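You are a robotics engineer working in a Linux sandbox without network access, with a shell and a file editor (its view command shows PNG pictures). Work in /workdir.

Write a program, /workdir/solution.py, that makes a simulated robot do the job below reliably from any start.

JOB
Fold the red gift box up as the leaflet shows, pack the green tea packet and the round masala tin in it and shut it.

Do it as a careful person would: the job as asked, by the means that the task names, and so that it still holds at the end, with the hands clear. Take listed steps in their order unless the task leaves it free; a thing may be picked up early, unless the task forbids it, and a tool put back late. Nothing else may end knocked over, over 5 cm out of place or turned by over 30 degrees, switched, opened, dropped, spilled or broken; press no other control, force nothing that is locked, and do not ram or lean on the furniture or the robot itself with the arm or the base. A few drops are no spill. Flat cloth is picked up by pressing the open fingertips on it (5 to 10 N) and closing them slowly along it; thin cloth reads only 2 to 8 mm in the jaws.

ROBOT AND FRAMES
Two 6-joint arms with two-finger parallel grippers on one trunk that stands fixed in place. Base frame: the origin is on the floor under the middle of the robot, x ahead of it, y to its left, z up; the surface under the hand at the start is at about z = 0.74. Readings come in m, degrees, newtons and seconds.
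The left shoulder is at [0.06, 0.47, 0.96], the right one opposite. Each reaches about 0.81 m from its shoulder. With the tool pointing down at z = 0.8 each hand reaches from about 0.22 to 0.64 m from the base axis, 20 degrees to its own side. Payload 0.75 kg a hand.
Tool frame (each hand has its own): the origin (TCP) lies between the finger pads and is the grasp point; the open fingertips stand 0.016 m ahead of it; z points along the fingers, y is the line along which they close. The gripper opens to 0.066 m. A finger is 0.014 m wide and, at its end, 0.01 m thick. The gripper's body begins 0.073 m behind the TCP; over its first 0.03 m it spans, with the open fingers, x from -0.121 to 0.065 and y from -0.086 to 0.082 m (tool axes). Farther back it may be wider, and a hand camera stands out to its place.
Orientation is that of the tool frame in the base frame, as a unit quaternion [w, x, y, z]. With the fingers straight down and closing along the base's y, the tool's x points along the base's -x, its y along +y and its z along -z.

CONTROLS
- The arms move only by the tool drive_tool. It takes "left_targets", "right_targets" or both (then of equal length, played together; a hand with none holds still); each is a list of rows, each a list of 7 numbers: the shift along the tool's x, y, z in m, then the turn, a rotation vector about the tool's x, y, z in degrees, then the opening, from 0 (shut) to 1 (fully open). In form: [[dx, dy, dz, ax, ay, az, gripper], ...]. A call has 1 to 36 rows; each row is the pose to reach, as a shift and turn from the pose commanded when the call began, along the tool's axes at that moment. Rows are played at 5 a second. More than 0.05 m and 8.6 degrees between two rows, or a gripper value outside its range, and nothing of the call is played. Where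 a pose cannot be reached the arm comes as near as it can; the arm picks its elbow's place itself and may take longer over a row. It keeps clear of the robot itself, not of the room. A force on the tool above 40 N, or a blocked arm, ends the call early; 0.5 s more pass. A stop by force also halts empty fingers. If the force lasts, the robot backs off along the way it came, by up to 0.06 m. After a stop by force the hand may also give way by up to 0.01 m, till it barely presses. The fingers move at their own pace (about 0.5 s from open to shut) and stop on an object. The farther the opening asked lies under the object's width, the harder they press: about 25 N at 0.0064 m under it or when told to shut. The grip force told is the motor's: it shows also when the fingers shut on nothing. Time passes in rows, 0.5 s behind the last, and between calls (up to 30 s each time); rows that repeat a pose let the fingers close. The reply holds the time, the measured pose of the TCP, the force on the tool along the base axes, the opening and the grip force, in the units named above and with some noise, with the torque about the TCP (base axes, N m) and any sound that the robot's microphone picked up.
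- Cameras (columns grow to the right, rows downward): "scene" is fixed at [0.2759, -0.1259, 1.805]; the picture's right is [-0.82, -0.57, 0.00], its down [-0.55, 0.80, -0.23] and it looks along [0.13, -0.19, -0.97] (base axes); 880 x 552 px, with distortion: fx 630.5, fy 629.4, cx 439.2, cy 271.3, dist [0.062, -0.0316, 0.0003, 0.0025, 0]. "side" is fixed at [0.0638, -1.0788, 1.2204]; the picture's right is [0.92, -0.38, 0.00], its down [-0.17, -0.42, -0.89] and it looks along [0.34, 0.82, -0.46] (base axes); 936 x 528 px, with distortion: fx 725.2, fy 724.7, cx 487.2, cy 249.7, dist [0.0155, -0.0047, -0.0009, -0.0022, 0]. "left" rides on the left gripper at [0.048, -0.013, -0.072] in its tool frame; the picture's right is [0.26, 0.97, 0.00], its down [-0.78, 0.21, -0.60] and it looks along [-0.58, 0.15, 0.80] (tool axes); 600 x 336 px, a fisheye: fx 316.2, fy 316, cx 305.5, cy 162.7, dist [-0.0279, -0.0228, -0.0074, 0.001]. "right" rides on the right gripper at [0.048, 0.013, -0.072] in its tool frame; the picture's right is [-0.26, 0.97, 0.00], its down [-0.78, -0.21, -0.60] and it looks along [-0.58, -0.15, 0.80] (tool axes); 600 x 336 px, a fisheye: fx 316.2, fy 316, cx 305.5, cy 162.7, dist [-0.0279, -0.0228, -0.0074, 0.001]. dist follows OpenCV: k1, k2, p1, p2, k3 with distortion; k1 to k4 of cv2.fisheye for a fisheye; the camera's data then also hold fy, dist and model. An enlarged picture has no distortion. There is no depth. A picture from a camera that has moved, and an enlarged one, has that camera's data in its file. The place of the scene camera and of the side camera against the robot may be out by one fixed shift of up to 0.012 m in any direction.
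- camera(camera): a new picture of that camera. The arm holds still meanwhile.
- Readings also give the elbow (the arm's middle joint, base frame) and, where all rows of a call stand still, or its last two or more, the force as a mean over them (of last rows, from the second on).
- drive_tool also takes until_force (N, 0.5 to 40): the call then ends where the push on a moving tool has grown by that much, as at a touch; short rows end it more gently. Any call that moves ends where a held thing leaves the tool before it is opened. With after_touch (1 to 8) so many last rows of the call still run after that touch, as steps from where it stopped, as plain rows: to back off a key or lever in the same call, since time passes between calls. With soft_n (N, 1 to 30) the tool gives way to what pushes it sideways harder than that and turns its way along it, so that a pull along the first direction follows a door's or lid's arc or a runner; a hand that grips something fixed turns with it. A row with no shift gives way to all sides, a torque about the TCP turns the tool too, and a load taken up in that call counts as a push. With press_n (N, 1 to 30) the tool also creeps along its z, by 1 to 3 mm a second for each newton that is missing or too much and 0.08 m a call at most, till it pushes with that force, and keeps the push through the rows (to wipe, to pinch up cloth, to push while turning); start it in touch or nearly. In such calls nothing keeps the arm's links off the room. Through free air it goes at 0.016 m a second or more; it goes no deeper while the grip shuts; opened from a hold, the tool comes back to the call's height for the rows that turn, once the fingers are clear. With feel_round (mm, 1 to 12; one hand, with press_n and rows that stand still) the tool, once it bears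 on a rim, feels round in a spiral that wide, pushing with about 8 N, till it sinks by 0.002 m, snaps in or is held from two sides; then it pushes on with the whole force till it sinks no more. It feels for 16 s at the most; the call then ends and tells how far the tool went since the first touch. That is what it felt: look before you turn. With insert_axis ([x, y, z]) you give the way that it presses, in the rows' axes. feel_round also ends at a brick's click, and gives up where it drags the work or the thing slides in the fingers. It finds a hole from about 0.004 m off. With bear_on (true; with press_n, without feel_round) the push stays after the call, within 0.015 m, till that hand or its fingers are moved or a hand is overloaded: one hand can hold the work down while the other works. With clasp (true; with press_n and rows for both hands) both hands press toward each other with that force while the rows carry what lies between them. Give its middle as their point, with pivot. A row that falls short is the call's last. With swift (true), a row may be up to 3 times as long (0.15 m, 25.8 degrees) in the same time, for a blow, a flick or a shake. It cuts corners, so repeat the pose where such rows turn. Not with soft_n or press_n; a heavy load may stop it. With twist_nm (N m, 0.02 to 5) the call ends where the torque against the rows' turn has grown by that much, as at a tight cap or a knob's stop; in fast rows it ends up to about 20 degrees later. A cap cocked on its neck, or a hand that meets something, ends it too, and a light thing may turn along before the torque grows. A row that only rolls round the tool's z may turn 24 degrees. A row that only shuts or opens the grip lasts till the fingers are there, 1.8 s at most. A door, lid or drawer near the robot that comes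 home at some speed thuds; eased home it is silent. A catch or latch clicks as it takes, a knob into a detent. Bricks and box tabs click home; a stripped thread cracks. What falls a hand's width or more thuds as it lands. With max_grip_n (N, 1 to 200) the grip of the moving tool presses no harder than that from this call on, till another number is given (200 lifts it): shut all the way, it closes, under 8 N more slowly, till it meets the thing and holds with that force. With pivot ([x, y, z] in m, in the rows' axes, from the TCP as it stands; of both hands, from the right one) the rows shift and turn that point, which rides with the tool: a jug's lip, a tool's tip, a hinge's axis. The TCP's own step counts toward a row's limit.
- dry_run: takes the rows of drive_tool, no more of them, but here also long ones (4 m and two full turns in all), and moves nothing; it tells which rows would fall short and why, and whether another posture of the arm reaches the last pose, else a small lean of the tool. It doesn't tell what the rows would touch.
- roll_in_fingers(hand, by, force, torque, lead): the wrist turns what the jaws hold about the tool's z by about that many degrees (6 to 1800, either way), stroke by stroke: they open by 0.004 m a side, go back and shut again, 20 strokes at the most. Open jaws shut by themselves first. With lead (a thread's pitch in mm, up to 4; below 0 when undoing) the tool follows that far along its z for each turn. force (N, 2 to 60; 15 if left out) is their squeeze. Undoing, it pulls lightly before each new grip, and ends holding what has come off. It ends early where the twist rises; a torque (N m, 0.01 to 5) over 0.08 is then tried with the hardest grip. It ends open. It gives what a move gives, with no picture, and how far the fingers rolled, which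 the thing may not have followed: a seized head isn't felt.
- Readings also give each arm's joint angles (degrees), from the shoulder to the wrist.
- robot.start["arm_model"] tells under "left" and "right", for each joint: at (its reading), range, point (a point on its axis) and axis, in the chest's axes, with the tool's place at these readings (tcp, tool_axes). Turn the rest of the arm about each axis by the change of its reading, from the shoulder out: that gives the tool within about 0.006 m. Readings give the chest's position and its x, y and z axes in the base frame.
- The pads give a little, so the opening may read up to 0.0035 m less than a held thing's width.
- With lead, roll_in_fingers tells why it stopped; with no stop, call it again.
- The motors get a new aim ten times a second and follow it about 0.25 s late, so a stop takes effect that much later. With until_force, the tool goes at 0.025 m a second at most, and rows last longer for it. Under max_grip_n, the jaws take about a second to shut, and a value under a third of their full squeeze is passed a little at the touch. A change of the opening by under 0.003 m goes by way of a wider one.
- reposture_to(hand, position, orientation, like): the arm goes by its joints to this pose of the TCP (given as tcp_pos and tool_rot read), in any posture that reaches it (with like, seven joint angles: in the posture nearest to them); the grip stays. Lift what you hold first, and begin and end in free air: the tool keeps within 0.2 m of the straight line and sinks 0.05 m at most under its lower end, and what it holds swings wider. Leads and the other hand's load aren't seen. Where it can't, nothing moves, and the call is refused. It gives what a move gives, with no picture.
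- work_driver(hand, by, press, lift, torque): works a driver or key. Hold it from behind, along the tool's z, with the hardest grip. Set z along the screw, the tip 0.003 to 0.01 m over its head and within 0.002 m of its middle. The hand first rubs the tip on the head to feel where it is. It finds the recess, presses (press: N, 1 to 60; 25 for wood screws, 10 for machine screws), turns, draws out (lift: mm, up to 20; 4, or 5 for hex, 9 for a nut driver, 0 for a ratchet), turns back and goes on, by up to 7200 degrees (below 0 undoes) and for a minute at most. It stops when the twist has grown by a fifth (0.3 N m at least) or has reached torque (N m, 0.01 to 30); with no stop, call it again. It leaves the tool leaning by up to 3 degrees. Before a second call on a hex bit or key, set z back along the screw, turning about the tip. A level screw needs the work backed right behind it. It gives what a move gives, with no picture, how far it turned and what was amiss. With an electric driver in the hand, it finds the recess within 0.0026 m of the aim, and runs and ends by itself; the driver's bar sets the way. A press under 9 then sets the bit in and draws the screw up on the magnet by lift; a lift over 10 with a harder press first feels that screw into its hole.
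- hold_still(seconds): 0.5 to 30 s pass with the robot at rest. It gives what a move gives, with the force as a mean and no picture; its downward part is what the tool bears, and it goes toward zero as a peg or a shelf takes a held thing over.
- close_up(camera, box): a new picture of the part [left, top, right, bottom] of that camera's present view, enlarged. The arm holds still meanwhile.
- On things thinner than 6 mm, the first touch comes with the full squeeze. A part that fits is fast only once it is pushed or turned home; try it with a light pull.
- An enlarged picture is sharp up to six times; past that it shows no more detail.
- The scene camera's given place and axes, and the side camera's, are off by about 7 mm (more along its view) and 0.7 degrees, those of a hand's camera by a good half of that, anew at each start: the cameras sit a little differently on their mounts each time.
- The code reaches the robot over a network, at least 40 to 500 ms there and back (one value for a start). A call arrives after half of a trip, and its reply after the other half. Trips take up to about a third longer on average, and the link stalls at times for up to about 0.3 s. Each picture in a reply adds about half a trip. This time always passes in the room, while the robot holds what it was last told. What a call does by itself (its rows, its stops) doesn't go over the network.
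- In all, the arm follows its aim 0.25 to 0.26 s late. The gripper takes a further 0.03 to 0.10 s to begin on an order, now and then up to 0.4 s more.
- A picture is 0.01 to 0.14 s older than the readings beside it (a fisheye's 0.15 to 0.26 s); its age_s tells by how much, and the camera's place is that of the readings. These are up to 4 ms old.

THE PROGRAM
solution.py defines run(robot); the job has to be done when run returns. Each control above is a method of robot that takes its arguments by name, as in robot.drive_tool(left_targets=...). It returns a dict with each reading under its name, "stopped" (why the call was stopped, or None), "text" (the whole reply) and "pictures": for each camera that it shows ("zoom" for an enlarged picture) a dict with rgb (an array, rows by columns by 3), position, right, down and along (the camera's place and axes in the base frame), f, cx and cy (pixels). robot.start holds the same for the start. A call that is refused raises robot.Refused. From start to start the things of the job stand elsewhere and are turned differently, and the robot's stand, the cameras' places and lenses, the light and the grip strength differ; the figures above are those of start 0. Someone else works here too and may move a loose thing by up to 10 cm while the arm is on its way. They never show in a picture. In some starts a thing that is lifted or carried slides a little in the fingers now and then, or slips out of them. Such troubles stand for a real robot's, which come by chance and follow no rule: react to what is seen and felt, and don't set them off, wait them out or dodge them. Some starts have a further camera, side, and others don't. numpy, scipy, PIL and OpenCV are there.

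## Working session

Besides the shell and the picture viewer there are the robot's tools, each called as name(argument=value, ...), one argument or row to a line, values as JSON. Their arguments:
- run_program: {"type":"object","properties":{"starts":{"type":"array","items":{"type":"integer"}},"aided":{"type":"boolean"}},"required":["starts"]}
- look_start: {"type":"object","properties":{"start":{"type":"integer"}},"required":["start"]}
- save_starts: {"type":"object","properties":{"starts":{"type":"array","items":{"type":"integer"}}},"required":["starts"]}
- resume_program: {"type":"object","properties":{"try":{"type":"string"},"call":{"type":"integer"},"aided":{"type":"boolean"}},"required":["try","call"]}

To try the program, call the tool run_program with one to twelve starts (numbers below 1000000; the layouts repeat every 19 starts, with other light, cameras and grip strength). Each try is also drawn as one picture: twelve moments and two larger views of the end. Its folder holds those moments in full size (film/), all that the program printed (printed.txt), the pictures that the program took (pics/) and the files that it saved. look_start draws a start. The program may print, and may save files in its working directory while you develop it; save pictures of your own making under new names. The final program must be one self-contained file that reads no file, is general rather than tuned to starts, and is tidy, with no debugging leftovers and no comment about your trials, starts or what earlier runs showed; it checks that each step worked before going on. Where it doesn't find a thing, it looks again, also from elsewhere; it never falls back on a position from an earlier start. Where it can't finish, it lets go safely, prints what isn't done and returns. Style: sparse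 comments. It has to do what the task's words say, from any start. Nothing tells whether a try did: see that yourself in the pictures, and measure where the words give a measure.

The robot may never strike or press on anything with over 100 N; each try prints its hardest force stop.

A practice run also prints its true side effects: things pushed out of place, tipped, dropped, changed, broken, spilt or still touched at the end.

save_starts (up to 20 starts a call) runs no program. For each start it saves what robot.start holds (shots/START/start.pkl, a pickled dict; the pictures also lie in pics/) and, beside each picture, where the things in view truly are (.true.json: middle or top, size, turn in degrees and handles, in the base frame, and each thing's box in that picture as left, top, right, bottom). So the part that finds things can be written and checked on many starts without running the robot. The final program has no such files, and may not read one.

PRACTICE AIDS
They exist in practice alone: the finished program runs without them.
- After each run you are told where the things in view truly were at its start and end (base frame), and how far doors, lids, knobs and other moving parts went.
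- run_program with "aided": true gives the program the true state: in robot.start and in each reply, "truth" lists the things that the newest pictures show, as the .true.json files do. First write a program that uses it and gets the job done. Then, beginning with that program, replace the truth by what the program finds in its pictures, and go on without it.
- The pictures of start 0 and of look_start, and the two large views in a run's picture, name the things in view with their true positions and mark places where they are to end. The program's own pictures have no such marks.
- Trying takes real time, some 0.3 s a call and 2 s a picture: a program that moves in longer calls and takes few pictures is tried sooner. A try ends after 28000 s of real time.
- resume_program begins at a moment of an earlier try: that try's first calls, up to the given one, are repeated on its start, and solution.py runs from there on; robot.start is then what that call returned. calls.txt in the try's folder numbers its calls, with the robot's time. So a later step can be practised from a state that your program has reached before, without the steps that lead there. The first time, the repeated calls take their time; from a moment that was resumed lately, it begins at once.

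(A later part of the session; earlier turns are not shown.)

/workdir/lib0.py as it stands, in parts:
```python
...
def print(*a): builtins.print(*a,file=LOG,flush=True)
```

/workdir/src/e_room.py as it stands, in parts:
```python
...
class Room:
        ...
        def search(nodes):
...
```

View /workdir/v/m.png

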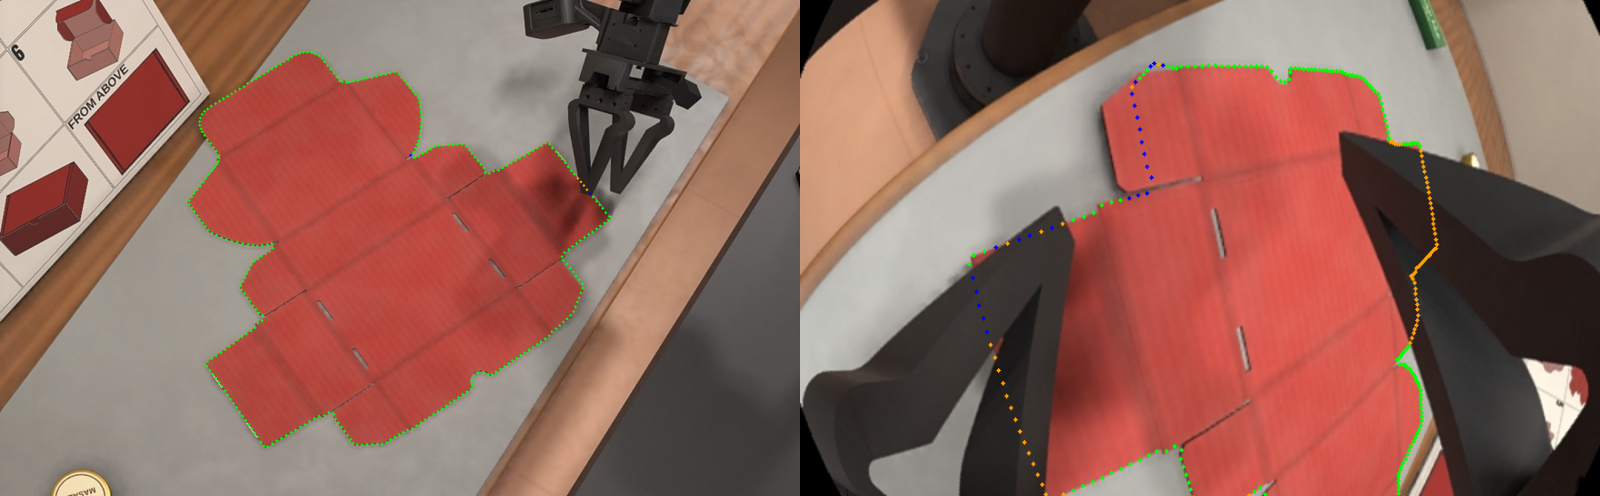

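```bash
cd /workdir; cat src/d_paths.py
```

```text
# Waypoints are (place in mm, orientation, opening in mm, push in N) in the box's frame. s = 1 is its right side.

def raised(point, mm):
    return (point[0] + mm * Z, *point[1:3], 0)


def backed(point, mm):
    return (point[0] - mm * point[1][:, 2], *point[1:3], 0)


def opened(point, *openings):
    return [(*point[:2], g, point[3]) for g in openings]


def pushed(point, *pushes):
    return [(*point[:3], n) for n in pushes]


class Flap:
    """A flat flap to raise: one fingertip pins the card behind its crease, the other hooks its edge, and the tool leans."""

    def __init__(self, hinge, out, length, tool_x, lean=48):
        self.hinge, self.out, self.length, self.lean = V(*hinge, 2), out, length, lean
        self.axis, self.R = np.cross(out, Z), aimed(-Z, tool_x)

    def pose(self, inset, lean, width, push=0, up=0, grip=None):
        S = rot(self.axis, lean)
        return (self.hinge - self.out * (inset + 10) + S @ self.out * (width / 2 + 10) + up * Z, S @ self.R, width if grip is None else grip, push)

    def path(self):
        return [self.pose(5, 0, 66, up=45)] + [self.pose(5, lean, 66 - lean / 3) for lean in np.linspace(0, self.lean + 1, 5)] + [self.pose(12, self.lean, 54)]


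END = {"front": -1, "back": 1}


def ear_flaps(wall, s):
    return [Flap((s * 83.3, END[wall] * 79), s * X, 52, sign * END[wall] * Y) for sign in (-1, 1)]


def inner_flap(s):
    return Flap((s * 148.7, 0), s * X, 56.6, Y, 38)


def on_ear(wall, s, angle, ear, opening=0, push=0, skew=30, sign=1):
    t = V(0, END[wall] * cosd(angle), sind(angle))
    e = cosd(ear) * s * X + sind(ear) * END[wall] * np.cross(X, t)
    return (V(s * 83.3, END[wall] * 56, 1) + 33 * t + 29 * e, aimed(-cosd(skew) * e - sind(skew) * t, -sign * t), opening, push)


def ear_grip(wall, s, ear, skew=30, sign=1):
    """Pinches a lifted ear of a wall that lies flat."""
    held = on_ear(wall, s, 0, 56, 0, 0, skew, sign)
    R, across = held[1], V(-s * sind(56), 0, cosd(56))
    p = V(s * (83.3 + 40 * cosd(ear)), END[wall] * (89 + skew / 5), 1 + 40 * sind(ear)) + 10 * R[:, 2]
    entry = (p + 5 * across, R, 28, 0)
    shut = [(p + off * across, R, g, 0) for off, g in ((2, 20), (1, 12), (1, 0), (2, 0), (3, 0))]
    return {"enter": [backed(entry, 42), entry],
            "hold": shut + pushed(held, 2, 2) + opened(held, 6, 6, 0, 0, 0),
            "leave": opened(held, 0, 14, 28) + [entry, backed(entry, 42)]}


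def ear_grips(wall, s, ear):
    return [ear_grip(wall, s, ear, skew, sign) for skew in (0, 30, -20) for sign in (1, -1)]


def end_wall_path(wall, s, angle, ear):
    """By its ear the wall is bent well past upright, since it springs back."""
    turns = V(0, 15, 30, 60, 80, 95, 115, 134, 142, 146)
    ears = V(56, 52, 45, 25, 5, -5, -12, -20, -26, -28)
    entry, free = on_ear(wall, s, angle, ear, 30), on_ear(wall, s, 86, 0)
    grip = ear_grip(wall, s, ear) if angle < 20 else {"enter": [backed(entry, 42), entry], "hold": opened(entry, 20, 10, 0, 0, 0)}
    return {"enter": grip["enter"],
            "shut": grip["hold"],
            "bend": [on_ear(wall, s, a, e, 0, 1 if a < 140 else 4) for a, e in zip(turns, ears) if a > angle + 5],
            "ease": [on_ear(wall, s, a, e) for a, e in ((134, -20), (115, -12), (95, -5))] + [free],
            "leave": opened(free, 20, 36, 36) + [backed(opened(free, 36)[0], 50)]}


def back_ear_path(s):
    """Shut fingers sweep the ear inward, leaning so that the hand keeps off both the lid and the side."""
    t = V(0, cosd(84), sind(84))

    def behind(ear, tilt, bearing, height, r=42):
        R = aimed(-V(s * sind(tilt) * cosd(bearing), -sind(tilt) * sind(bearing), cosd(tilt)), -Z)
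        tips = V((-7, -10, 0), (-7, 10, 0), (7, -10, 0), (7, 10, 0)) @ R.T
        e, n = cosd(ear) * s * X + sind(ear) * np.cross(X, t), sind(ear) * s * X - cosd(ear) * np.cross(X, t)
        return (V(s * 83.3, 56, 1) + r * e + height * t + n * (1 - (tips @ n).min()), R, 0, 0)

    sweep = ((0, 55, 6, 17, 40), (20, 54, 8, 17, 40), (38, 52, 10, 18, 40), (55, 48, 12, 18, 40), (72, 43, 15, 19, 40),
             (90, 42, 19, 19, 40), (115, 45, 22, 18, 41), (137, 49, 22, 16, 43), (144, 50, 22, 15, 44))
    ease = [behind(*w) for w in ((120, 45, 22, 14), (100, 41, 20, 12), (85, 40, 17, 11), (60, 42, 10, 11))]
    return {"enter": [backed(behind(-18, 55, 5, 20), 45), behind(-18, 55, 5, 16)],
            "bend": [behind(*w) for w in sweep],
            "ease": ease,
            "leave": [backed(ease[-1], 85)]}


def front_ear_path(s, start=-4):
    def pinch(ear, wall=85, opening=0):
        t = V(0, -cosd(wall), sind(wall))
        e = cosd(ear) * s * X + sind(ear) * np.cross(t, X)
        return (V(s * 83.3, -56, 1) + 38 * e + 30 * t, aimed(-t, e), opening, 0)

    entry = pinch(start, 86, 30)
    return {"enter": [backed(entry, 42), entry],
            "shut": opened(entry, 15, 0, 0, 0),
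            "bend": [pinch(a) for a in np.linspace(start, 152, 11)[1:]],
            "ease": [pinch(130), pinch(110), pinch(95, 86), pinch(88, 88), pinch(88, 88)],
            "leave": opened(pinch(88, 88), 8, 16, 24, 24) + [backed(pinch(88, 88, 24), 42)]}


def by_side(s, x, z, lean=0, opening=0, push=0, y=-12):
    w = V(-s * sind(lean), 0, -cosd(lean))
    return (V(s * x, y, z), aimed(w, Y), opening, push * w)


def by_corner(s, x, z, lean=35, inward=0, down=0):
    """The inner corner of the shut fingertips is at x, z."""
    return (*by_side(s, x + 10 * cosd(lean), z - 10 * sind(lean), lean)[:3], V(-s * inward, 0, -down))


def side_edge(outer, bend):
    return V(86, 1) + sum(r * V(cosd(a), sind(a)) for r, a in ((57.9, outer), (4.8, outer + 0.2 * bend), (56.6, outer + bend)))


def raise_side_path(s, outer=0, bend=22):
    """Shut fingers push the side's free edge up."""
    def under(outer, bend, off=1):
        a, (x, z) = max(outer + bend, 65), side_edge(outer, bend)
        depth = min(14, (z - 11) / sind(a))
        return by_corner(s, x - depth * cosd(a) + off, z - depth * sind(a), 25)

    arc = [under(outer + 3, bend + 8)] + [under(a, bend + 12) for a in np.linspace(outer, 70, 7)[1:]]
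    return {"enter": [raised(under(outer, bend, 18), 50), under(outer, bend, 12)],
            "raise": [under(outer, bend)] + arc,
            "leave": [under(55, bend + 6), by_corner(s, 195, 90, 25)]}


def break_rim_path(s, outer=42, bend=25):
    """Shut fingers push the outer wall upright and bend its rim over the ears."""
    x = max(side_edge(outer, bend)[0] + 8, 150)
    up = ((132, 20), (128, 25), (121, 35), (111, 43), (99, 48), (87, 50), (87, 60), (85, 67), (82, 71))
    over = ((80, 69, 35, 4, 3), (78, 67, 35, 5, 6), (76, 64, 28, 5, 9), (75, 65, 20, 4, 12), (73, 60, 0, 0, 16), (73, 60, 0, 0, 16))
    return {"enter": [by_corner(s, x + 12, 65), by_corner(s, x, 16)],
            "bend": [by_corner(s, *w) for w in up + over],
            "leave": [by_side(s, 85, 66), by_side(s, 100, 90, 10), by_side(s, 115, 97, 10, 30), by_side(s, 141, 100, 28, 66)]}


def roll_side_path(s):
    """One finger rolls the inner wall over while the other backs the outer wall; then both squeeze."""
    def inner(x, z, lean, opening=66):
        return by_side(s, x + opening / 2 * cosd(lean), z - opening / 2 * sind(lean), lean, opening)

    def between(x, z, lean, outer=88.5):
        return inner(x, z, lean, (outer - x) / cosd(lean))

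    over = ((62, 66, 28, 102), (58, 65, 28, 93), (52, 63, 28), (48, 50, 14), (50, 35, 0), (53, 22, 0, 88), (58, 14, 0, 88), (64, 11, 0, 87), (68, 11, 0, 87))
    return {"enter": [inner(112, 100, 28)],
            "roll": [inner(110, 80, 28), inner(102, 68, 28), inner(82, 69, 28), inner(62, 67, 28)] + [between(*w) for w in over],
            "squeeze": [by_side(s, 83.6 - max(g - 7, 0) / 2, 11, 0, g) for g in (14, 10, 6, 0, 0, 0, 0, 0)],
            "leave": opened(by_side(s, 83.6, 12), 12, 24, 24) + [by_side(s, 83.6, 82, 0, 24)]}


def press_side_path(s):
    top = by_side(s, 83.6, 60, y=-5)
    return {"enter": [raised(top, 24), raised(top, 6)],
            "press": pushed(top, 0, 0, 6, 6, 12, 12, 18, 18, 24, 24, 24),
            "leave": [*pushed(top, 12, 0), raised(top, 30)]}


def pin_path(s, tilt=40, bearing=0, sign=1):
    """Open fingertips press the flat side wall on the board."""
    back = V(s * cosd(bearing), -sind(bearing), 0)
    point = (V(s * 116, bearing / 3, 2 + 7 * sind(tilt)), aimed(-back * sind(tilt) - Z * cosd(tilt), sign * back), 66, 0)
    return {"enter": [raised(backed(point, 40), 20), raised(point, 8)],
            "hold": pushed(point, 0, 0, 7, 14, 14),
            "leave": [point, raised(point, 15), raised(backed(point, 50), 30)]}


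def clamp_path(s, tilt=50, sign=1):
    """The fingers pinch the front wall from the side and press it on the board."""
    point = (V(s * 30, -57, 42.5), aimed(V(-s * sind(tilt), 0, -cosd(tilt)), sign * s * X), 30, 0)
    return {"enter": [raised(point, 45), point],
            "hold": opened(point, 15, 0, 0, 0, 0) + [(*point[:2], 0, n) for n in (5, 10, 10)],
            "leave": opened(point, 0, 15, 30, 30) + [raised(point, 45)]}


def holds(s, angles):
    """Ways for a hand to hold the box from side s."""
    if angles.get(("outer", s), 0) < 10:
        return [pin_path(s), pin_path(s, 25, 30, -1)]
    return [clamp_path(s, *lean) for lean in (((50, 1), (0, -1)) if angles.get(("wing", s), 0) > 30 else ((50, 1), (43, 1), (36, -1)))]


def lifted_ears(angles):
    return [(wall, s) for wall in END for s in (1, -1) if angles.get(wall, 0) < 20 < angles.get((wall + " ear", s), 0)]


def has_handle(angles):
    return angles.get("front", 0) > 50 or bool(lifted_ears(angles))


def handle_paths(angles, back):
    """Holds to slide the box by: its front wall, a lifted ear, or else the flat card, with the tool leaning back."""
    if angles.get("front", 0) > 50:
        S = rot(X, 90 - angles["front"])
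        points = [(V(s * 28, -56, 1) + S @ V(0, 0, 37), S @ aimed(V(-s * sind(tilt), 0, -cosd(tilt)), sign * X), 30, 0)
                  for tilt in (0, 28) for s in (1, -1) for sign in (1, -1)]
        points = [p for p in points if all(gap_to(gripper(30)[4:], (dots(angles) - p[0] - up * Z) @ p[1]).min() > 3 for up in (0, 25, 50))]
        return [{"enter": [raised(p, 50), p], "hold": opened(p, 15, 0, 0, 0, 0), "leave": opened(p, 0, 15, 30, 30) + [raised(p, 50)]} for p in points]
    if has_handle(angles):
        return [path for wall, s in lifted_ears(angles) for path in ear_grips(wall, s, angles[wall + " ear", s])]
    back = unit(back * (1, 1, 0))
    points = [(V(x, y, 2 + 7 * sind(lean)), aimed(-back * sind(lean) - Z * cosd(lean), back), 0, 0)
              for lean in (20, 38) for x, y in ((0, 20), (115, 0), (-115, 0), (0, 170), (175, 0), (-175, 0))]
    return [{"enter": [raised(p, 45), raised(p, 7)], "hold": pushed(p, 0, 6, 12, 12), "leave": [*pushed(p, 5, 0), raised(p, 40)]} for p in points]


def lid_offset(angles, height):
    """How far the open lid lies behind the back crease at this height."""
    back = angles["back"]
    return 58 * cosd(back) + (height - 58) * cosd(back + angles.get("lid", 0))


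def wing_path(s, offset=0):
    z = V(-s * sind(60), 0, -cosd(60))

    def sweep(wing, brace=None):
        y = 56 + offset
        c = V(s * (81.2 + 38 * cosd(wing)), y - 38 * sind(wing), 112) + V(s * sind(wing), cosd(wing), 0) * (1 + 5 * abs(cosd(wing)))
        opening = 50 if brace is None else y + brace - c[1] - 5
        return (c + (5 + opening / 2) * Y, aimed(z, -Z), opening, 0)

    return {"enter": [backed(sweep(-20), 40), sweep(-20)],
            "bend": [sweep(w) for w in range(0, 111, 11)] + [sweep(122, 10), sweep(135, 4), sweep(146, 1), sweep(158, 1), sweep(158, 1)],
            "ease": [sweep(135, 4), sweep(110), sweep(90), sweep(75)],
            "leave": [backed(sweep(75), 50)]}


def upright(angle):
    return V(0, cosd(angle), sind(angle))


def tuck_crease(back, lid):
    return V(0, 56, 1) + 58 * upright(back) + 109 * upright(back + lid)


def tuck_path(sign, back=90, lid=0, start=0):
    def pinch(tuck, opening=0, push=0):
        t = upright(back + lid + tuck)
        return (tuck_crease(back, lid) + 30 * t, aimed(-t, sign * X), opening, -push * upright(back + lid))

    rest = pinch(48, 26)
    return {"enter": [backed(pinch(start, 30), 45), pinch(start, 30)],
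            "shut": opened(pinch(start), 15, 0, 0, 0) + [pinch(start, 0, 4)],
            "bend": [pinch(a, 0, 4) for a in np.linspace(start, 88, 10)[1:]],
            "ease": [pinch(a, 0, 2) for a in (78, 68, 58, 48)],
            "leave": opened(rest, 8, 20, 26) + [backed(rest, 45)]}


def shut_path(sign, back=90, lid=0, tuck=47):
    """One finger lies on the lid and the other keeps the tuck bent, till the tuck is inside the front wall."""
    def fold(tuck, r, gap):
        a = back + lid
        c, m = tuck_crease(back, lid), upright(a + 90)
        finger = c + r * upright(a + tuck) + upright(a + tuck - 90)
        opening = (finger - c) @ m + 1 + gap
        return (finger - m * opening / 2, aimed(-upright(a), sign * X), opening, 0)

    def carry(turn, lean, opening, r):
        a = max(90 + turn, back + lid)
        c = tuck_crease(back, a - back) - r * upright(a) + upright(a - 90)
        return (c + upright(a - lean + 90) * opening / 2, aimed(-upright(a - lean), sign * X), opening, 0)

    down = ((0, 0, 31, 10), (10, 7, 31, 14), (20, 14, 31, 18), (26, 15, 27.5, 21), (32, 16, 24, 24), (38, 17, 24, 25), (48, 19, 24, 26), (58, 21, 24, 27), (70, 23, 24, 28))
    flat = ((72, 38, 28, 27), (74, 56, 42, 26), (76, 76, 62, 25), (83, 83, 62, 25), (90, 90, 62, 25))
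    end = carry(*flat[-1])
    return {"enter": [backed(fold(tuck, 40, 12), 35), backed(fold(tuck, 40, 12), 5)],
            "fold": [fold(a, r, gap) for a, r, gap in ((60, 37, 12), (75, 34, 12), (90, 32, 12), (100, 31, 10)) if a > tuck],
            "carry": [carry(*w) for w in down],
            "press": [carry(*w) for w in flat] + pushed(end, 5, 5),
            "leave": [end, raised(end, 60)]}


def pick_path(name, turn, lean):
    """In the thing's frame. The tool's x points along turn and its body leans the other way."""
    ahead = V(cosd(turn), sind(turn), 0)
    point = (ahead * (-16 if name == TEA else 0) + (3 + 7 * sind(lean)) * Z, aimed(ahead * sind(lean) - Z * cosd(lean), ahead), 66, 0)
    return {"enter": [raised(point, 60), raised(point, 20), point], "leave": [raised(point, 20), raised(point, 80)]}


def rake_path(extent, length, lean):
    """In a frame whose x points away from the arm: the fingers go down beyond a thing and draw it nearer."""
    R = aimed(X * sind(lean) - Z * cosd(lean), X)
    start, end, free = ((V(extent + x, 0, 4 + 7 * sind(lean)), R, 24, 0) for x in (28, 12 - length, 26 - length))
    return {"enter": [raised(start, 50), start], "pull": [end], "leave": [free, raised(free, 50)]}


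LEAN = {TIN: 20, TEA: 12}


def berth(name, s):
    """Where a thing is set down in the box when the tin goes to side s: its middle and yaw."""
    return V(-23 * s, 4, 90) if name == TEA else V(14 * s, 16, 0)


def pack_path(name, middle):
    lean, opening = LEAN[name], 59 if name == TEA else 63
    point = (V(middle[0], middle[1] - 16 * (name == TEA), 6 + 7 * sind(lean)), aimed(Y * sind(lean) - Z * cosd(lean), Y), opening, 0)
    return {"enter": [raised(point, 85), raised(point, 20), point], "leave": [raised(point, 20), raised(point, 85)]}


def nudge_path(s, x, y):
    """Shut fingers push the tin from x to side s of the box."""
    R = aimed(Y * sind(LEAN[TIN]) - Z * cosd(LEAN[TIN]), Y)
    start, end, free = ((V(s * (u - 38), y, 10), R, 0, 0) for u in (s * x - 9, 42, 34))
    return {"enter": [raised(start, 75), start], "push": [end, end], "leave": [free, raised(free, 75)]}


def key_poses(path):
    """A thinned list of a path's waypoints that still bounds it."""
    legs = list(path.values()) if isinstance(path, dict) else [path]
    keys = legs[0][:1]
    for point, last in ((point, point is leg[-1]) for leg in legs for point in leg):
        apart, turned = (6, 2) if last else (28, 9)
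        if all(np.linalg.norm(point[0] - k[0]) > apart or np.trace(point[1] @ k[1].T) < 1 + 2 * cosd(turned) for k in keys):
            keys.append(point)
    return keys
```

```bash
cd /workdir; cat src/a_motion.py; sed -n '/^1[12][0-9] /p;/^13[0-6] /p' runs/081_start20/trace.txt
```

```text
import heapq
import re

import cv2
import numpy as np
from scipy.optimize import least_squares
from scipy.spatial import ConvexHull, cKDTree
from scipy.spatial.transform import Rotation as Rot

X, Y, Z = np.eye(3)
DOWN = np.diag([-1.0, 1.0, -1.0])
HANDS = ("left", "right")
JOINTS = [0, 1, 3, 4, 5, 6]
BOARD_Z = 0.746
TIP = 0.016
OPEN = 0.066
CROOK = np.arctan2(0.0596, 0.3)
STIFF = np.array([50.0, 280.0, 240.0, 30.0, 40.0, 12.0])
PLAY = np.radians([0.3, 0.23, 0.3, 0.19, 0.15, 0.28])
LOADED_PLAY = np.radians([0, 0.055, 0.03, 0, 0, 0])
SAG = np.radians([0, 0.13, 0.13, 0.67, 0.33, 0])


class Trouble(Exception):
    pass


def unit(v):
    v = np.asarray(v, float)
    return v / np.linalg.norm(v)


def spin(axis, angle):
    x, y, z = axis
    K = np.array([[0, -z, y], [z, 0, -x], [-y, x, 0]])
    return np.eye(3) + np.sin(angle) * K + (1 - np.cos(angle)) * K @ K


def rot(axis, degrees):
    return spin(unit(axis), np.radians(degrees))


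def exp(v):
    n = np.linalg.norm(v)
    return spin(np.asarray(v) / n, n) if n > 1e-12 else np.eye(3)


def log(R):
    v = np.array([R[2, 1] - R[1, 2], R[0, 2] - R[2, 0], R[1, 0] - R[0, 1]]) / 2
    s, c = np.linalg.norm(v), (np.trace(R) - 1) / 2
    if c < -0.9:
        return Rot.from_matrix(R).as_rotvec()
    return v * (np.arctan2(s, c) / s) if s > 1e-12 else v


def frame(z, y):
    z = unit(z)
    y = unit(np.asarray(y, float) - z * (np.asarray(y, float) @ z))
    return np.c_[np.cross(y, z), y, z]


def about(axis, angle):
    c, s = np.cos(angle), np.sin(angle)
    i, j = (axis + 1) % 3, (axis + 2) % 3
    R = np.zeros(np.shape(angle) + (3, 3))
    R[..., axis, axis], R[..., i, i], R[..., j, j], R[..., j, i], R[..., i, j] = 1, c, c, s, -s
    return R


def wrap(angle):
    return (angle + np.pi) % (2 * np.pi) - np.pi


class Arm:
    """Kinematics of one arm. Poses are those of the point between the fingertips."""

    def __init__(self, start, hand):
        m = start["arm_model"][hand]
        self.hand = hand
        P = np.array(m["point"])[JOINTS] @ np.array(start["chest axes"]) + start["chest position"]
        self.shoulder = P[1]
        self.upper, self.fore = np.linalg.norm(P[2] - P[1]), np.linalg.norm(P[4] - P[2])
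        self.reach = np.linalg.norm(np.array(m["tcp"]) - m["point"][5]) + TIP
        self.sign = np.where([1, 0, 0, 1, 0, 1], np.sign(m["axis"][0][2]), 1)
        self.limits = np.radians(m["range"])[JOINTS] + np.radians([1.0, -1.0])
        self.offset = np.zeros(6)
        self.bias = np.zeros(6)
        self.read(start)
        self.sync()
        self.grip = self.width

    def links(self, q):
        """The tool's place and turn, and each joint's place and axis, for any number of postures."""
        R, p, P, A = np.eye(3), self.shoulder + 0 * q[..., :3], [], []
        bones = (0 * Z, self.upper * (np.sin(CROOK) * X + np.cos(CROOK) * Z), self.fore * Z, 0 * Z, 0 * Z, self.reach * Z)
        for i, (axis, bone) in enumerate(zip((2, 1, 1, 2, 1, 2), bones)):
            R = R @ about(axis, q[..., i])
            P.append(p)
            A.append(R[..., axis])
            p = p + R @ bone
        return p, R, np.stack(P, -2), np.stack(A, -2)

    def fk(self, q):
        return self.links(q)[:2]

    def ik(self, p, R, flip=False):
        """Joint angles for any number of poses, and how far each lies inside the arm's range (radians)."""
        w = p - self.reach * R[..., 2] - self.shoulder
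        r, a, b = np.hypot(w[..., 0], w[..., 1]), self.upper, self.fore
        c = (r * r + w[..., 2] ** 2 - a * a - b * b) / (2 * a * b)
        bend = np.arccos(np.clip(c, -1, 1))
        yaw = np.arctan2(w[..., 1], w[..., 0])
        lift = np.arctan2(r, w[..., 2]) - np.arctan2(b * np.sin(bend), a + b * np.cos(bend))
        M = about(1, -lift - bend) @ about(2, -yaw) @ R
        s = np.where(flip, -1, 1)
        q = np.stack([yaw, lift - CROOK, bend + CROOK, np.arctan2(s * M[..., 1, 2], s * M[..., 0, 2]),
                      s * np.arccos(np.clip(M[..., 2, 2], -1, 1)), np.arctan2(s * M[..., 2, 1], -s * M[..., 2, 0])], -1)
        room = np.minimum(q - self.offset - self.limits[:, 0], self.limits[:, 1] - q + self.offset).min(-1)
        return q, np.minimum(room, (0.97 - c) * 2)

    def nearest(self, p, R, q):
        both, room = self.ik(np.array([p, p]), np.array([R, R]), np.array([False, True]))
        k = np.abs(both - q).sum(1).argmin()
        return both[k], room[k]

    def read(self, reply):
        h = self.hand
        w, x, y, z = reply[h + "_tool_rot"]
        R = Rot.from_quat([x, y, z, w]).as_matrix()
        self.told = (np.array(reply[h + "_tcp_pos"]) + TIP * R[:, 2], R)
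        q = np.radians(reply[h + "_joint angles"])[JOINTS] * self.sign
        fine = self.nearest(*self.told, q)[0]
        self.q = fine if np.abs(fine - q).max() < 0.02 else q
        self.width = reply[h + "_grip_width"]
        self.force, self.torque = np.array(reply[h + "_ft_force"]), np.array(reply[h + "_wrist_torque"])

    def sync(self, cmd=None):
        self.cmd = cmd or self.told
        self.aim = self.q + self.offset
        self.way = np.zeros(6)
        self.push = np.zeros(3)

    def pose(self):
        return self.fk(self.q + self.offset)

    def goal(self):
        return self.fk(self.aim)

    def plan(self, points, step, turn):
        """Joint rows along straight lines through (place, orientation, opening, push) points."""
        (p0, R0), g0, f0, q, rows = self.goal(), self.grip, self.push, self.aim, []
        for point in points:
            p, R, g, f = (*point, None, None, None)[:4]
            f = f0 if f is None else np.asarray(f, float)
            p = p0 if p is None else np.asarray(p, float)
            R = R0 if R is None else R
            g = g0 if g is None else g
            r = log(R0.T @ R)
            n = int(np.ceil(max(np.linalg.norm(p - p0) / step, np.degrees(np.linalg.norm(r)) / turn, 1) - 1e-3))
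            for t in np.arange(1, n + 1) / n:
                last, (q, room) = q, self.nearest(p0 + (p - p0) * t, R0 @ exp(r * t), q)
                if room < -0.01 or np.abs(q - last).max() > 1.5:
                    raise Trouble("the %s hand can't reach %s" % (self.hand, np.round(p0 + (p - p0) * t, 3)))
                rows.append((q, g0 + (g - g0) * t, f0 + (f - f0) * t))
            p0, R0, g0, f0 = p, R, g, f
        return rows

    def lead(self, q):
        """The command that brings the joints to q against their friction."""
        self.way = np.clip(self.way + (q - self.aim) / np.radians(0.04), -1, 1)
        self.aim = q
        p, R, P, axes = self.links(q)
        give = np.cross(axes, p - P) @ self.push / STIFF
        masses = (((P[1] + P[2]) / 2, 2), (P[2] + 0.55 * (P[4] - P[2]), 4), (P[4] + R @ [-0.012, 0, 0.075], 6))
        load = sum(-9.81 * np.cross(axes, c - P)[:, 2] * (np.arange(6) < n) for c, n in masses)
        return self.fk(q - self.offset + self.bias + (PLAY + LOADED_PLAY * np.abs(load)) * self.way - SAG * load + give)


class Body:
    def __init__(self, robot):
        self.robot = robot
        self.arm = {h: Arm(robot.start, h) for h in HANDS}
        self.reply, self.clicks = robot.start, 0

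    def move(self, step=0.035, turn=6.5, limit=None, **points):
        return self.play({h: self.arm[h].plan(p, step, turn) for h, p in points.items()}, limit)

    def commands(self, rows):
        """The poses to command for joint rows of one hand or both, in steps that the robot takes."""
        last = {h: (*self.arm[h].cmd, self.arm[h].grip) for h in rows}
        for i in range(max(map(len, rows.values()))):
            new, n = {}, 1
            for h in rows:
                arm = self.arm[h]
                q, grip, arm.push = rows[h][min(i, len(rows[h]) - 1)]
                # The jaws make a change of under 3 mm by way of a wider opening.
                if abs(grip - arm.grip) > 0.0031:
                    arm.grip = grip if grip > 0.0031 else 0.0
                p, R = arm.lead(q)
                turn = log(last[h][1].T @ R)
                new[h] = p, turn
                n = max(n, np.linalg.norm(p - last[h][0]) / 0.045, np.degrees(np.linalg.norm(turn)) / 8.2)
            n = int(np.ceil(n))
            for t in np.arange(1, n + 1) / n:
                row = {h: (last[h][0] + (p - last[h][0]) * t, last[h][1] @ exp(turn * t), self.arm[h].grip) for h, (p, turn) in new.items()}
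                yield row
            last = row

    def send(self, todo, limit):
        """Plays as many commands as fit in one call, and tells how many."""
        args, base = {h + "_targets": [] for h in todo[0]}, {h: self.arm[h].cmd for h in todo[0]}
        for n, row in enumerate(todo[:36], 1):
            for h, (p, R, grip) in row.items():
                p0, R0 = base[h]
                self.arm[h].cmd = p, R
                shift = R0.T @ (p - TIP * R[:, 2] - p0 + TIP * R0[:, 2])
                args[h + "_targets"].append([*map(float, shift), *map(float, np.degrees(log(R0.T @ R))), float(np.clip(grip / OPEN, 0, 1))])
            if max(np.linalg.norm(targets[-1][3:6]) for targets in args.values()) > 100:
                break
        self.take(self.robot.drive_tool(**args, **({"max_grip_n": limit} if limit else {})))
        return n

    def play(self, rows, limit=None):
        todo = list(self.commands(rows))
        while todo:
            others = {h: (*arm.cmd, arm.grip) for h, arm in self.arm.items() if h not in rows}
            n, stop = self.send(todo, limit), self.reply["stopped"]
            short = [h for h in rows if h + " hand out of reach" in self.reply["text"]]
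            if stop:
                for arm in self.arm.values():
                    arm.cmd = arm.told
                if others:
                    self.send([others], None)
            if stop and "left the tool" in stop:
                n = int(re.search(r"row (\d+)", stop).group(1))
                todo = todo[min(n, len(todo) - 1):]
                continue
            if stop or short:
                for h in rows:
                    self.arm[h].sync()
                raise Trouble("a hand was stopped" if stop else "a hand fell short of its aim")
            todo = todo[n:]

    def repose(self, hand, q):
        arm = self.arm[hand]
        p, R = arm.fk(q - arm.offset)
        x, y, z, w = Rot.from_matrix(R).as_quat()
        like = np.insert(np.degrees((q - arm.offset) * arm.sign), 2, 0)
        self.take(self.robot.reposture_to(hand=hand, position=(p - TIP * R[:, 2]).tolist(), orientation=[w, x, y, z], like=like.tolist()))
        arm.sync((p, R))
        arm.aim = q

    def take(self, reply):
        self.reply = reply
        self.clicks += bool(re.search(r"heard:.*click", reply["text"]))
        for arm in self.arm.values():
            arm.read(reply)

    def settle(self, *hands, tol=0.0008, tries=3):
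        """Work the last millimetres off; only for hands that are in free air."""
        for _ in range(tries):
            rows = {}
            for h in hands:
                arm = self.arm[h]
                (p, R), (a, A) = arm.pose(), arm.goal()
                if np.linalg.norm(p - a) < tol and np.linalg.norm(log(R @ A.T)) < tol / 0.15:
                    continue
                e = arm.aim - arm.q - arm.offset
                big = np.abs(e) > np.radians(0.03)
                onward = big & (e * arm.way > 0) & (np.abs(arm.way) > 0.9)
                arm.bias = np.clip(arm.bias + np.where(onward, e, 0), -0.03, 0.03)
                arm.way = np.where(big, np.sign(e), arm.way)
                rows[h] = [(arm.aim, arm.grip, arm.push)]
            if not rows:
                break
            self.play(rows)
110 184 l 21 F 6 -2 2 w66.1/0  [0.402, -0.178] -112.0 
111 185 . 0 F 1 -1 0 w66.0/0  [0.402, -0.178] -112.0 
113 191 r 10 F 0 0 2 w66.0/0  [0.402, -0.178] -112.0 
114 192 . 0 F 1 -1 2 w66.0/0  [0.402, -0.178] -112.0 
117 194 r 1 F 4 3 -3 w66.0/0  [0.402, -0.178] -112.0 
118 194 r 2 F 1 2 2 w66.0/0  [0.402, -0.178] -112.0 
119 195 r 1 F 3 4 -3 w66.0/0  [0.402, -0.178] -112.0 
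120 196 r 1 F -4 -3 1 w66.0/0  [0.402, -0.178] -112.0 
121 197 r 1 F -4 -3 2 w66.0/0  [0.402, -0.178] -112.0 
122 198 r 5 F 2 1 24 w65.9/0  [0.402, -0.178] -112.0 
123 199 r 1 F -1 -1 22 w65.5/0  [0.402, -0.178] -112.0 
124 200 r 1 F -2 -2 23 w65.8/0  [0.402, -0.178] -112.0 
125 201 r 1 F -1 -2 20 w65.4/0  [0.402, -0.178] -112.0 
126 201 r 1 F -1 -1 19 w65.4/0  [0.402, -0.178] -112.0 
127 202 r 1 F -1 -1 19 w65.4/0  [0.402, -0.178] -112.0 
128 208 r 4 F -1 -1 19 w60.2/9  [0.401, -0.179] -112.0 
129 210 r 7 F -7 -11 21 w43.1/0 fe+6 [0.401, -0.179] -112.0 
130 212 . 0 F -7 -10 20 w43.4/0 fe+6 [0.402, -0.178] -112.0 
131 214 r 7 F -4 -6 3 w65.8/0 fe+6 [0.405, -0.174] -112.0 
132 219 r 19 F 4 0 -3 w65.8/0 fe+6 [0.405, -0.174] -112.0 
133 220 r 1 F 4 0 -4 w65.8/0 fe+6 [0.405, -0.174] -112.0 
134 221 . 0 F 5 0 -3 w65.8/0 fe+6 [0.405, -0.174] -112.0 
```

```bash
cd /workdir; cat > an5.py <<'EOF'
import glob,re,sys
for d in sorted(glob.glob('runs/'+sys.argv[1]+'*')):
    L=[l.split() for l in open(d+'/trace.txt')]
    for i,w in enumerate(L):
        if w[2]=='r' and w[3]=='4' and i+3<len(L) and L[i+2][2]=='.' and L[i+3][3] in('7','8','9') and int(w[7])>8:
            k=i-1
            while L[k][3]=='1': k-=1
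            ang=lambda w:' '.join(x for x in w[9:] if re.match(r'[fbori][a-z]?[+-]',x))
            pos=lambda w:re.search(r'\[.*',' '.join(w)).group() if '[' in ' '.join(w) else ''
            print(d[9:],w[0],'Fz',[int(x[7]) for x in L[k:i]],'sq',*w[5:9],ang(w),'| lift',L[i+1][3],*L[i+1][5:9],ang(L[i+1]),'| out',ang(L[i+3]),pos(L[k]),pos(L[i+3]))
EOF
python3 an5.py 081
```

```text
start19 165 Fz [25, 15, 15, 19] sq 2 2 20 w60.1/10  | lift 7 -12 2 29 w52.4/7 fe+60 | out fe+30 [0.369, -0.361] 130.0 [0.376, -0.367] 130.0
start19 224 Fz [24, 21, 21, 20] sq -4 -3 19 w60.0/10  | lift 7 -11 -9 24 w51.0/8 be+63 | out be+32 [0.359, -0.18] -113.0 [0.364, -0.176] -113.0
start20 128 Fz [24, 22, 23, 20, 19, 19] sq -1 -1 19 w60.2/9  | lift 7 -7 -11 21 w43.1/0 fe+6 | out fe+6 [0.402, -0.178] -112.0 [0.405, -0.174] -112.0
start20 152 Fz [25, 26, 22, 20, 20] sq -3 -3 19 w59.0/9 fe+6 | lift 7 -8 -10 23 w49.8/5 fe+68 | out fe+35 [0.405, -0.174] -112.0 [0.407, -0.171] -112.0
start20 222 Fz [21, 20, 20, 21, 21] sq -1 -1 20 w58.7/9  | lift 7 -10 -10 28 w51.3/7 be+61 | out be+30 [0.319, -0.181] -98.0 [0.322, -0.179] -98.0
start21 130 Fz [22, 21, 22, 18, 22] sq 0 -1 23 w60.7/9  | lift 7 -4 -8 19 w40.4/0 be+5 | out be+5 [0.325, -0.111] -90.0 [0.327, -0.11] -90.0
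start21 151 Fz [24, 20, 21, 20, 23] sq -2 -3 23 w59.4/9 be+5 | lift 7 -7 -11 26 w50.2/8 be+66 | out be+34 [0.327, -0.11] -90.0 [0.329, -0.107] -90.0
start21 190 Fz [23, 16, 14, 15, 16] sq 3 2 18 w60.5/9 be+34 | lift 7 -1 -6 24 w39.3/0 fe+3 be+34 | out fe+3 be+34 [0.363, -0.135] -52.0 [0.363, -0.134] -52.0
start21 214 Fz [24, 16, 13, 14, 18, 16] sq 2 2 15 w59.3/9 fe+3 be+34 | lift 7 -3 -12 32 w51.2/9 fe+62 be+34 | out fe+31 be+34 [0.363, -0.134] -52.0 [0.365, -0.134] -54.0
start23 148 Fz [22, 20, 19, 21, 21, 19] sq -1 -1 21 w60.4/8  | lift 7 -12 -9 24 w52.2/8 be+62 | out be+30 [0.383, -0.095] -143.0 [0.388, -0.091] -143.0
start24 185 Fz [22, 20, 20] sq -3 -1 20 w59.6/9  | lift 7 -8 -7 16 w40.1/0 be+5 | out be+5 [0.374, -0.143] -131.0 [0.379, -0.139] -131.0
start24 210 Fz [25, 22, 21, 21, 20] sq 0 -1 20 w60.0/8 be+5 | lift 7 -10 -8 21 w50.0/9 be+68 | out be+35 [0.379, -0.139] -131.0 [0.385, -0.136] -132.0
start24 248 Fz [24, 14, 13, 16] sq 4 2 17 w60.9/8 be+35 | lift 7 1 -7 23 w40.3/0 fe+4 be+35 | out fe+4 be+35 [0.36, -0.137] -52.0 [0.36, -0.136] -52.0
start24 272 Fz [19, 10, 11, 12] sq 6 3 14 w58.7/8 fe+4 be+35 | lift 7 -3 -10 28 w50.8/7 fe+62 be+35 | out fe+29 be+35 [0.36, -0.136] -52.0 [0.356, -0.125] -55.0
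start25 127 Fz [26, 22, 22, 20, 21] sq -3 -2 22 w61.0/8  | lift 7 -10 -6 17 w40.9/0 fe-4 | out fe-4 [0.413, -0.12] 21.0 [0.416, -0.118] 21.0
start25 151 Fz [24, 19, 19, 20, 20, 21] sq -2 -2 21 w60.7/8 fe-4 | lift 7 -14 -9 27 w51.1/6 fe-66 | out fe-34 [0.416, -0.118] 21.0 [0.419, -0.116] 21.0
start25 224 Fz [22, 21, 20, 20, 19] sq 0 -1 19 w59.8/9  | lift 7 -8 -10 25 w51.4/8 be+62 | out be+32 [0.323, -0.16] -105.0 [0.325, -0.157] -105.0
start26 140 Fz [26, 22, 22, 21] sq -1 -2 18 w59.3/9  | lift 7 -10 -10 18 w43.9/0 be+4 | out be+4 [0.358, -0.047] -144.0 [0.364, -0.042] -145.0
start26 164 Fz [21, 19, 19, 20, 21] sq -1 -2 20 w58.5/8 be+4 | lift 7 -9 -10 26 w50.0/7 be+64 | out be+33 [0.364, -0.042] -145.0 [0.366, -0.038] -144.0
start26 204 Fz [22, 12, 13, 15] sq 2 2 16 w60.6/9 be+33 | lift 7 0 -8 25 w42.8/0 be+33 | out be+33 [0.362, -0.132] -52.0 [0.361, -0.131] -52.0
start26 227 Fz [20, 15, 11, 15] sq 4 4 14 w59.5/8 be+33 | lift 7 -1 -9 27 w43.0/0 fe+4 be+33 | out fe+4 be+33 [0.361, -0.131] -52.0 [0.361, -0.13] -52.0
start26 251 Fz [22, 13, 10, 18] sq 3 1 18 w58.8/9 fe+4 be+33 | lift 7 -1 -10 32 w50.5/8 fe+64 be+33 | out fe+33 be+33 [0.361, -0.13] -52.0 [0.362, -0.13] -54.0
start29 159 Fz [27, 15, 16, 18, 20] sq 3 1 21 w61.3/8  | lift 9 5 1 25 w41.9/0  | out  [0.303, -0.187] -158.0 [0.303, -0.188] -159.0
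start29 181 Fz [21, 11, 16, 20] sq 4 2 20 w59.4/9  | lift 9 3 0 25 w43.6/0 be-2 | out be-2 [0.303, -0.188] -159.0 [0.3, -0.192] -160.0
start29 249 Fz [22, 11, 15, 18] sq 3 2 22 w58.6/9 be-17 | lift 8 3 0 22 w31.0/0 be-104 | out be-56 [0.272, -0.148] -154.0 [0.269, -0.15] -155.0
start29 294 Fz [27, 21, 22, 23, 19] sq -2 -1 20 w60.9/9 be-55 | lift 7 -2 -6 17 w41.4/0 fe-3 be-55 | out fe-3 be-55 [0.301, -0.155] 91.0 [0.302, -0.154] 90.0
start29 321 Fz [21, 19, 20, 19, 19] sq 0 0 23 w59.0/9 fe-3 be-55 | lift 7 -8 -12 26 w50.9/8 fe-64 be-55 | out fe-30 be-55 [0.302, -0.154] 90.0 [0.3, -0.139] 92.0
start29 419 Fz [17, 14, 16, 18, 18] sq 2 1 21 w60.0/9 be-14 | lift 7 0 -8 23 w47.4/0 be-79 | out be-51 [0.321, -0.079] 135.0 tilt13 [0.323, -0.078] 134.0 tilt5
start30 205 Fz [25, 24, 21, 21, 20] sq -2 -2 19 w61.0/9 fe+-2 | lift 7 -8 -10 22 w51.4/9 fe+-2 be+65 | out fe+-2 be+33 [0.33, -0.161] -105.0 [0.334, -0.156] -106.0
start32 176 Fz [17, 19, 16, 21] sq -1 -1 22 w60.5/8  | lift 7 -9 -3 20 w40.5/0 fe+13 | out fe+13 [0.417, -0.319] 160.0 [0.421, -0.317] 160.0
start32 197 Fz [19, 18, 20] sq 1 1 19 w58.6/9 fe+14 | lift 7 -12 -3 24 w46.5/9 fe+76 | out fe+40 [0.421, -0.317] 160.0 [0.426, -0.317] 160.0
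start32 272 Fz [26, 22, 24, 21] sq -4 -3 20 w59.1/9  | lift 7 -7 -8 18 w51.0/7 be+62 | out be+30 [0.357, -0.203] -97.0 [0.36, -0.198] -97.0
start34 126 Fz [23, 21, 20, 20] sq -3 -2 18 w60.5/9  | lift 7 -8 -1 16 w42.4/0 be+2 | out be+2 [0.458, -0.163] 153.0 [0.46, -0.162] 153.0
start34 147 Fz [22, 21, 22, 20] sq -3 -3 20 w58.6/9 be+2 | lift 7 -11 -5 23 w50.4/8 be+64 | out be+32 [0.46, -0.162] 153.0 [0.463, -0.16] 153.0
start34 188 Fz [22, 17, 14, 16, 19] sq 3 0 20 w59.7/9 be+32 | lift 7 0 -8 25 w39.3/0 be+32 | out be+32 [0.383, -0.155] -61.0 [0.383, -0.156] -61.0
start34 212 Fz [24, 18, 12, 15, 16] sq 6 2 16 w60.7/8 be+32 | lift 7 -3 -12 32 w51.5/9 fe+64 be+32 | out fe+33 be+32 [0.383, -0.156] -61.0 [0.387, -0.156] -63.0
start36 126 Fz [29, 26, 23, 22] sq -4 -6 22 w60.0/9  | lift 7 -5 -8 14 w39.9/0 fe+6 | out fe+6 [0.391, -0.117] -96.0 [0.394, -0.115] -97.0
start36 150 Fz [22, 21, 19, 19] sq -2 -2 21 w58.8/11 fe+6 | lift 7 -6 -12 26 w49.5/9 fe+69 | out fe+36 [0.394, -0.115] -97.0 [0.396, -0.111] -97.0
start36 224 Fz [26, 26, 24, 20, 21, 20] sq -4 -3 20 w60.4/8  | lift 7 -8 -10 21 w50.7/9 be+64 | out be+32 [0.332, -0.162] -105.0 [0.337, -0.157] -105.0
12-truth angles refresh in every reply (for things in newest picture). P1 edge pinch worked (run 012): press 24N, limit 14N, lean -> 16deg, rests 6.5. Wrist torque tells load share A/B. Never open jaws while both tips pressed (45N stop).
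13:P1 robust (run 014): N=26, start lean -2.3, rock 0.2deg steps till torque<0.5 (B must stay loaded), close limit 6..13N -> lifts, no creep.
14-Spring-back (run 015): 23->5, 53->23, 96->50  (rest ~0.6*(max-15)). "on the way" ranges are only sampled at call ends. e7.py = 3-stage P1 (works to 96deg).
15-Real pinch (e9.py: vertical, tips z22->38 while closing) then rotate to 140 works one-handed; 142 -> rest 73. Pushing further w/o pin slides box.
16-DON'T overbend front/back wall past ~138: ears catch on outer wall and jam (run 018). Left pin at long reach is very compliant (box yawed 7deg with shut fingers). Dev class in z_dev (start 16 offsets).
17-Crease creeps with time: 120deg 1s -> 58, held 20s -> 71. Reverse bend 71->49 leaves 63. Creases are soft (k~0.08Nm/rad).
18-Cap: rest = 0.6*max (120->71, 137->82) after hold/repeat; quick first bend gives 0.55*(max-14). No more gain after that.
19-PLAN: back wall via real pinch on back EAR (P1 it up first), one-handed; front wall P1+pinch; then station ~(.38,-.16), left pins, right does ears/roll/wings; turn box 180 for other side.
--
```

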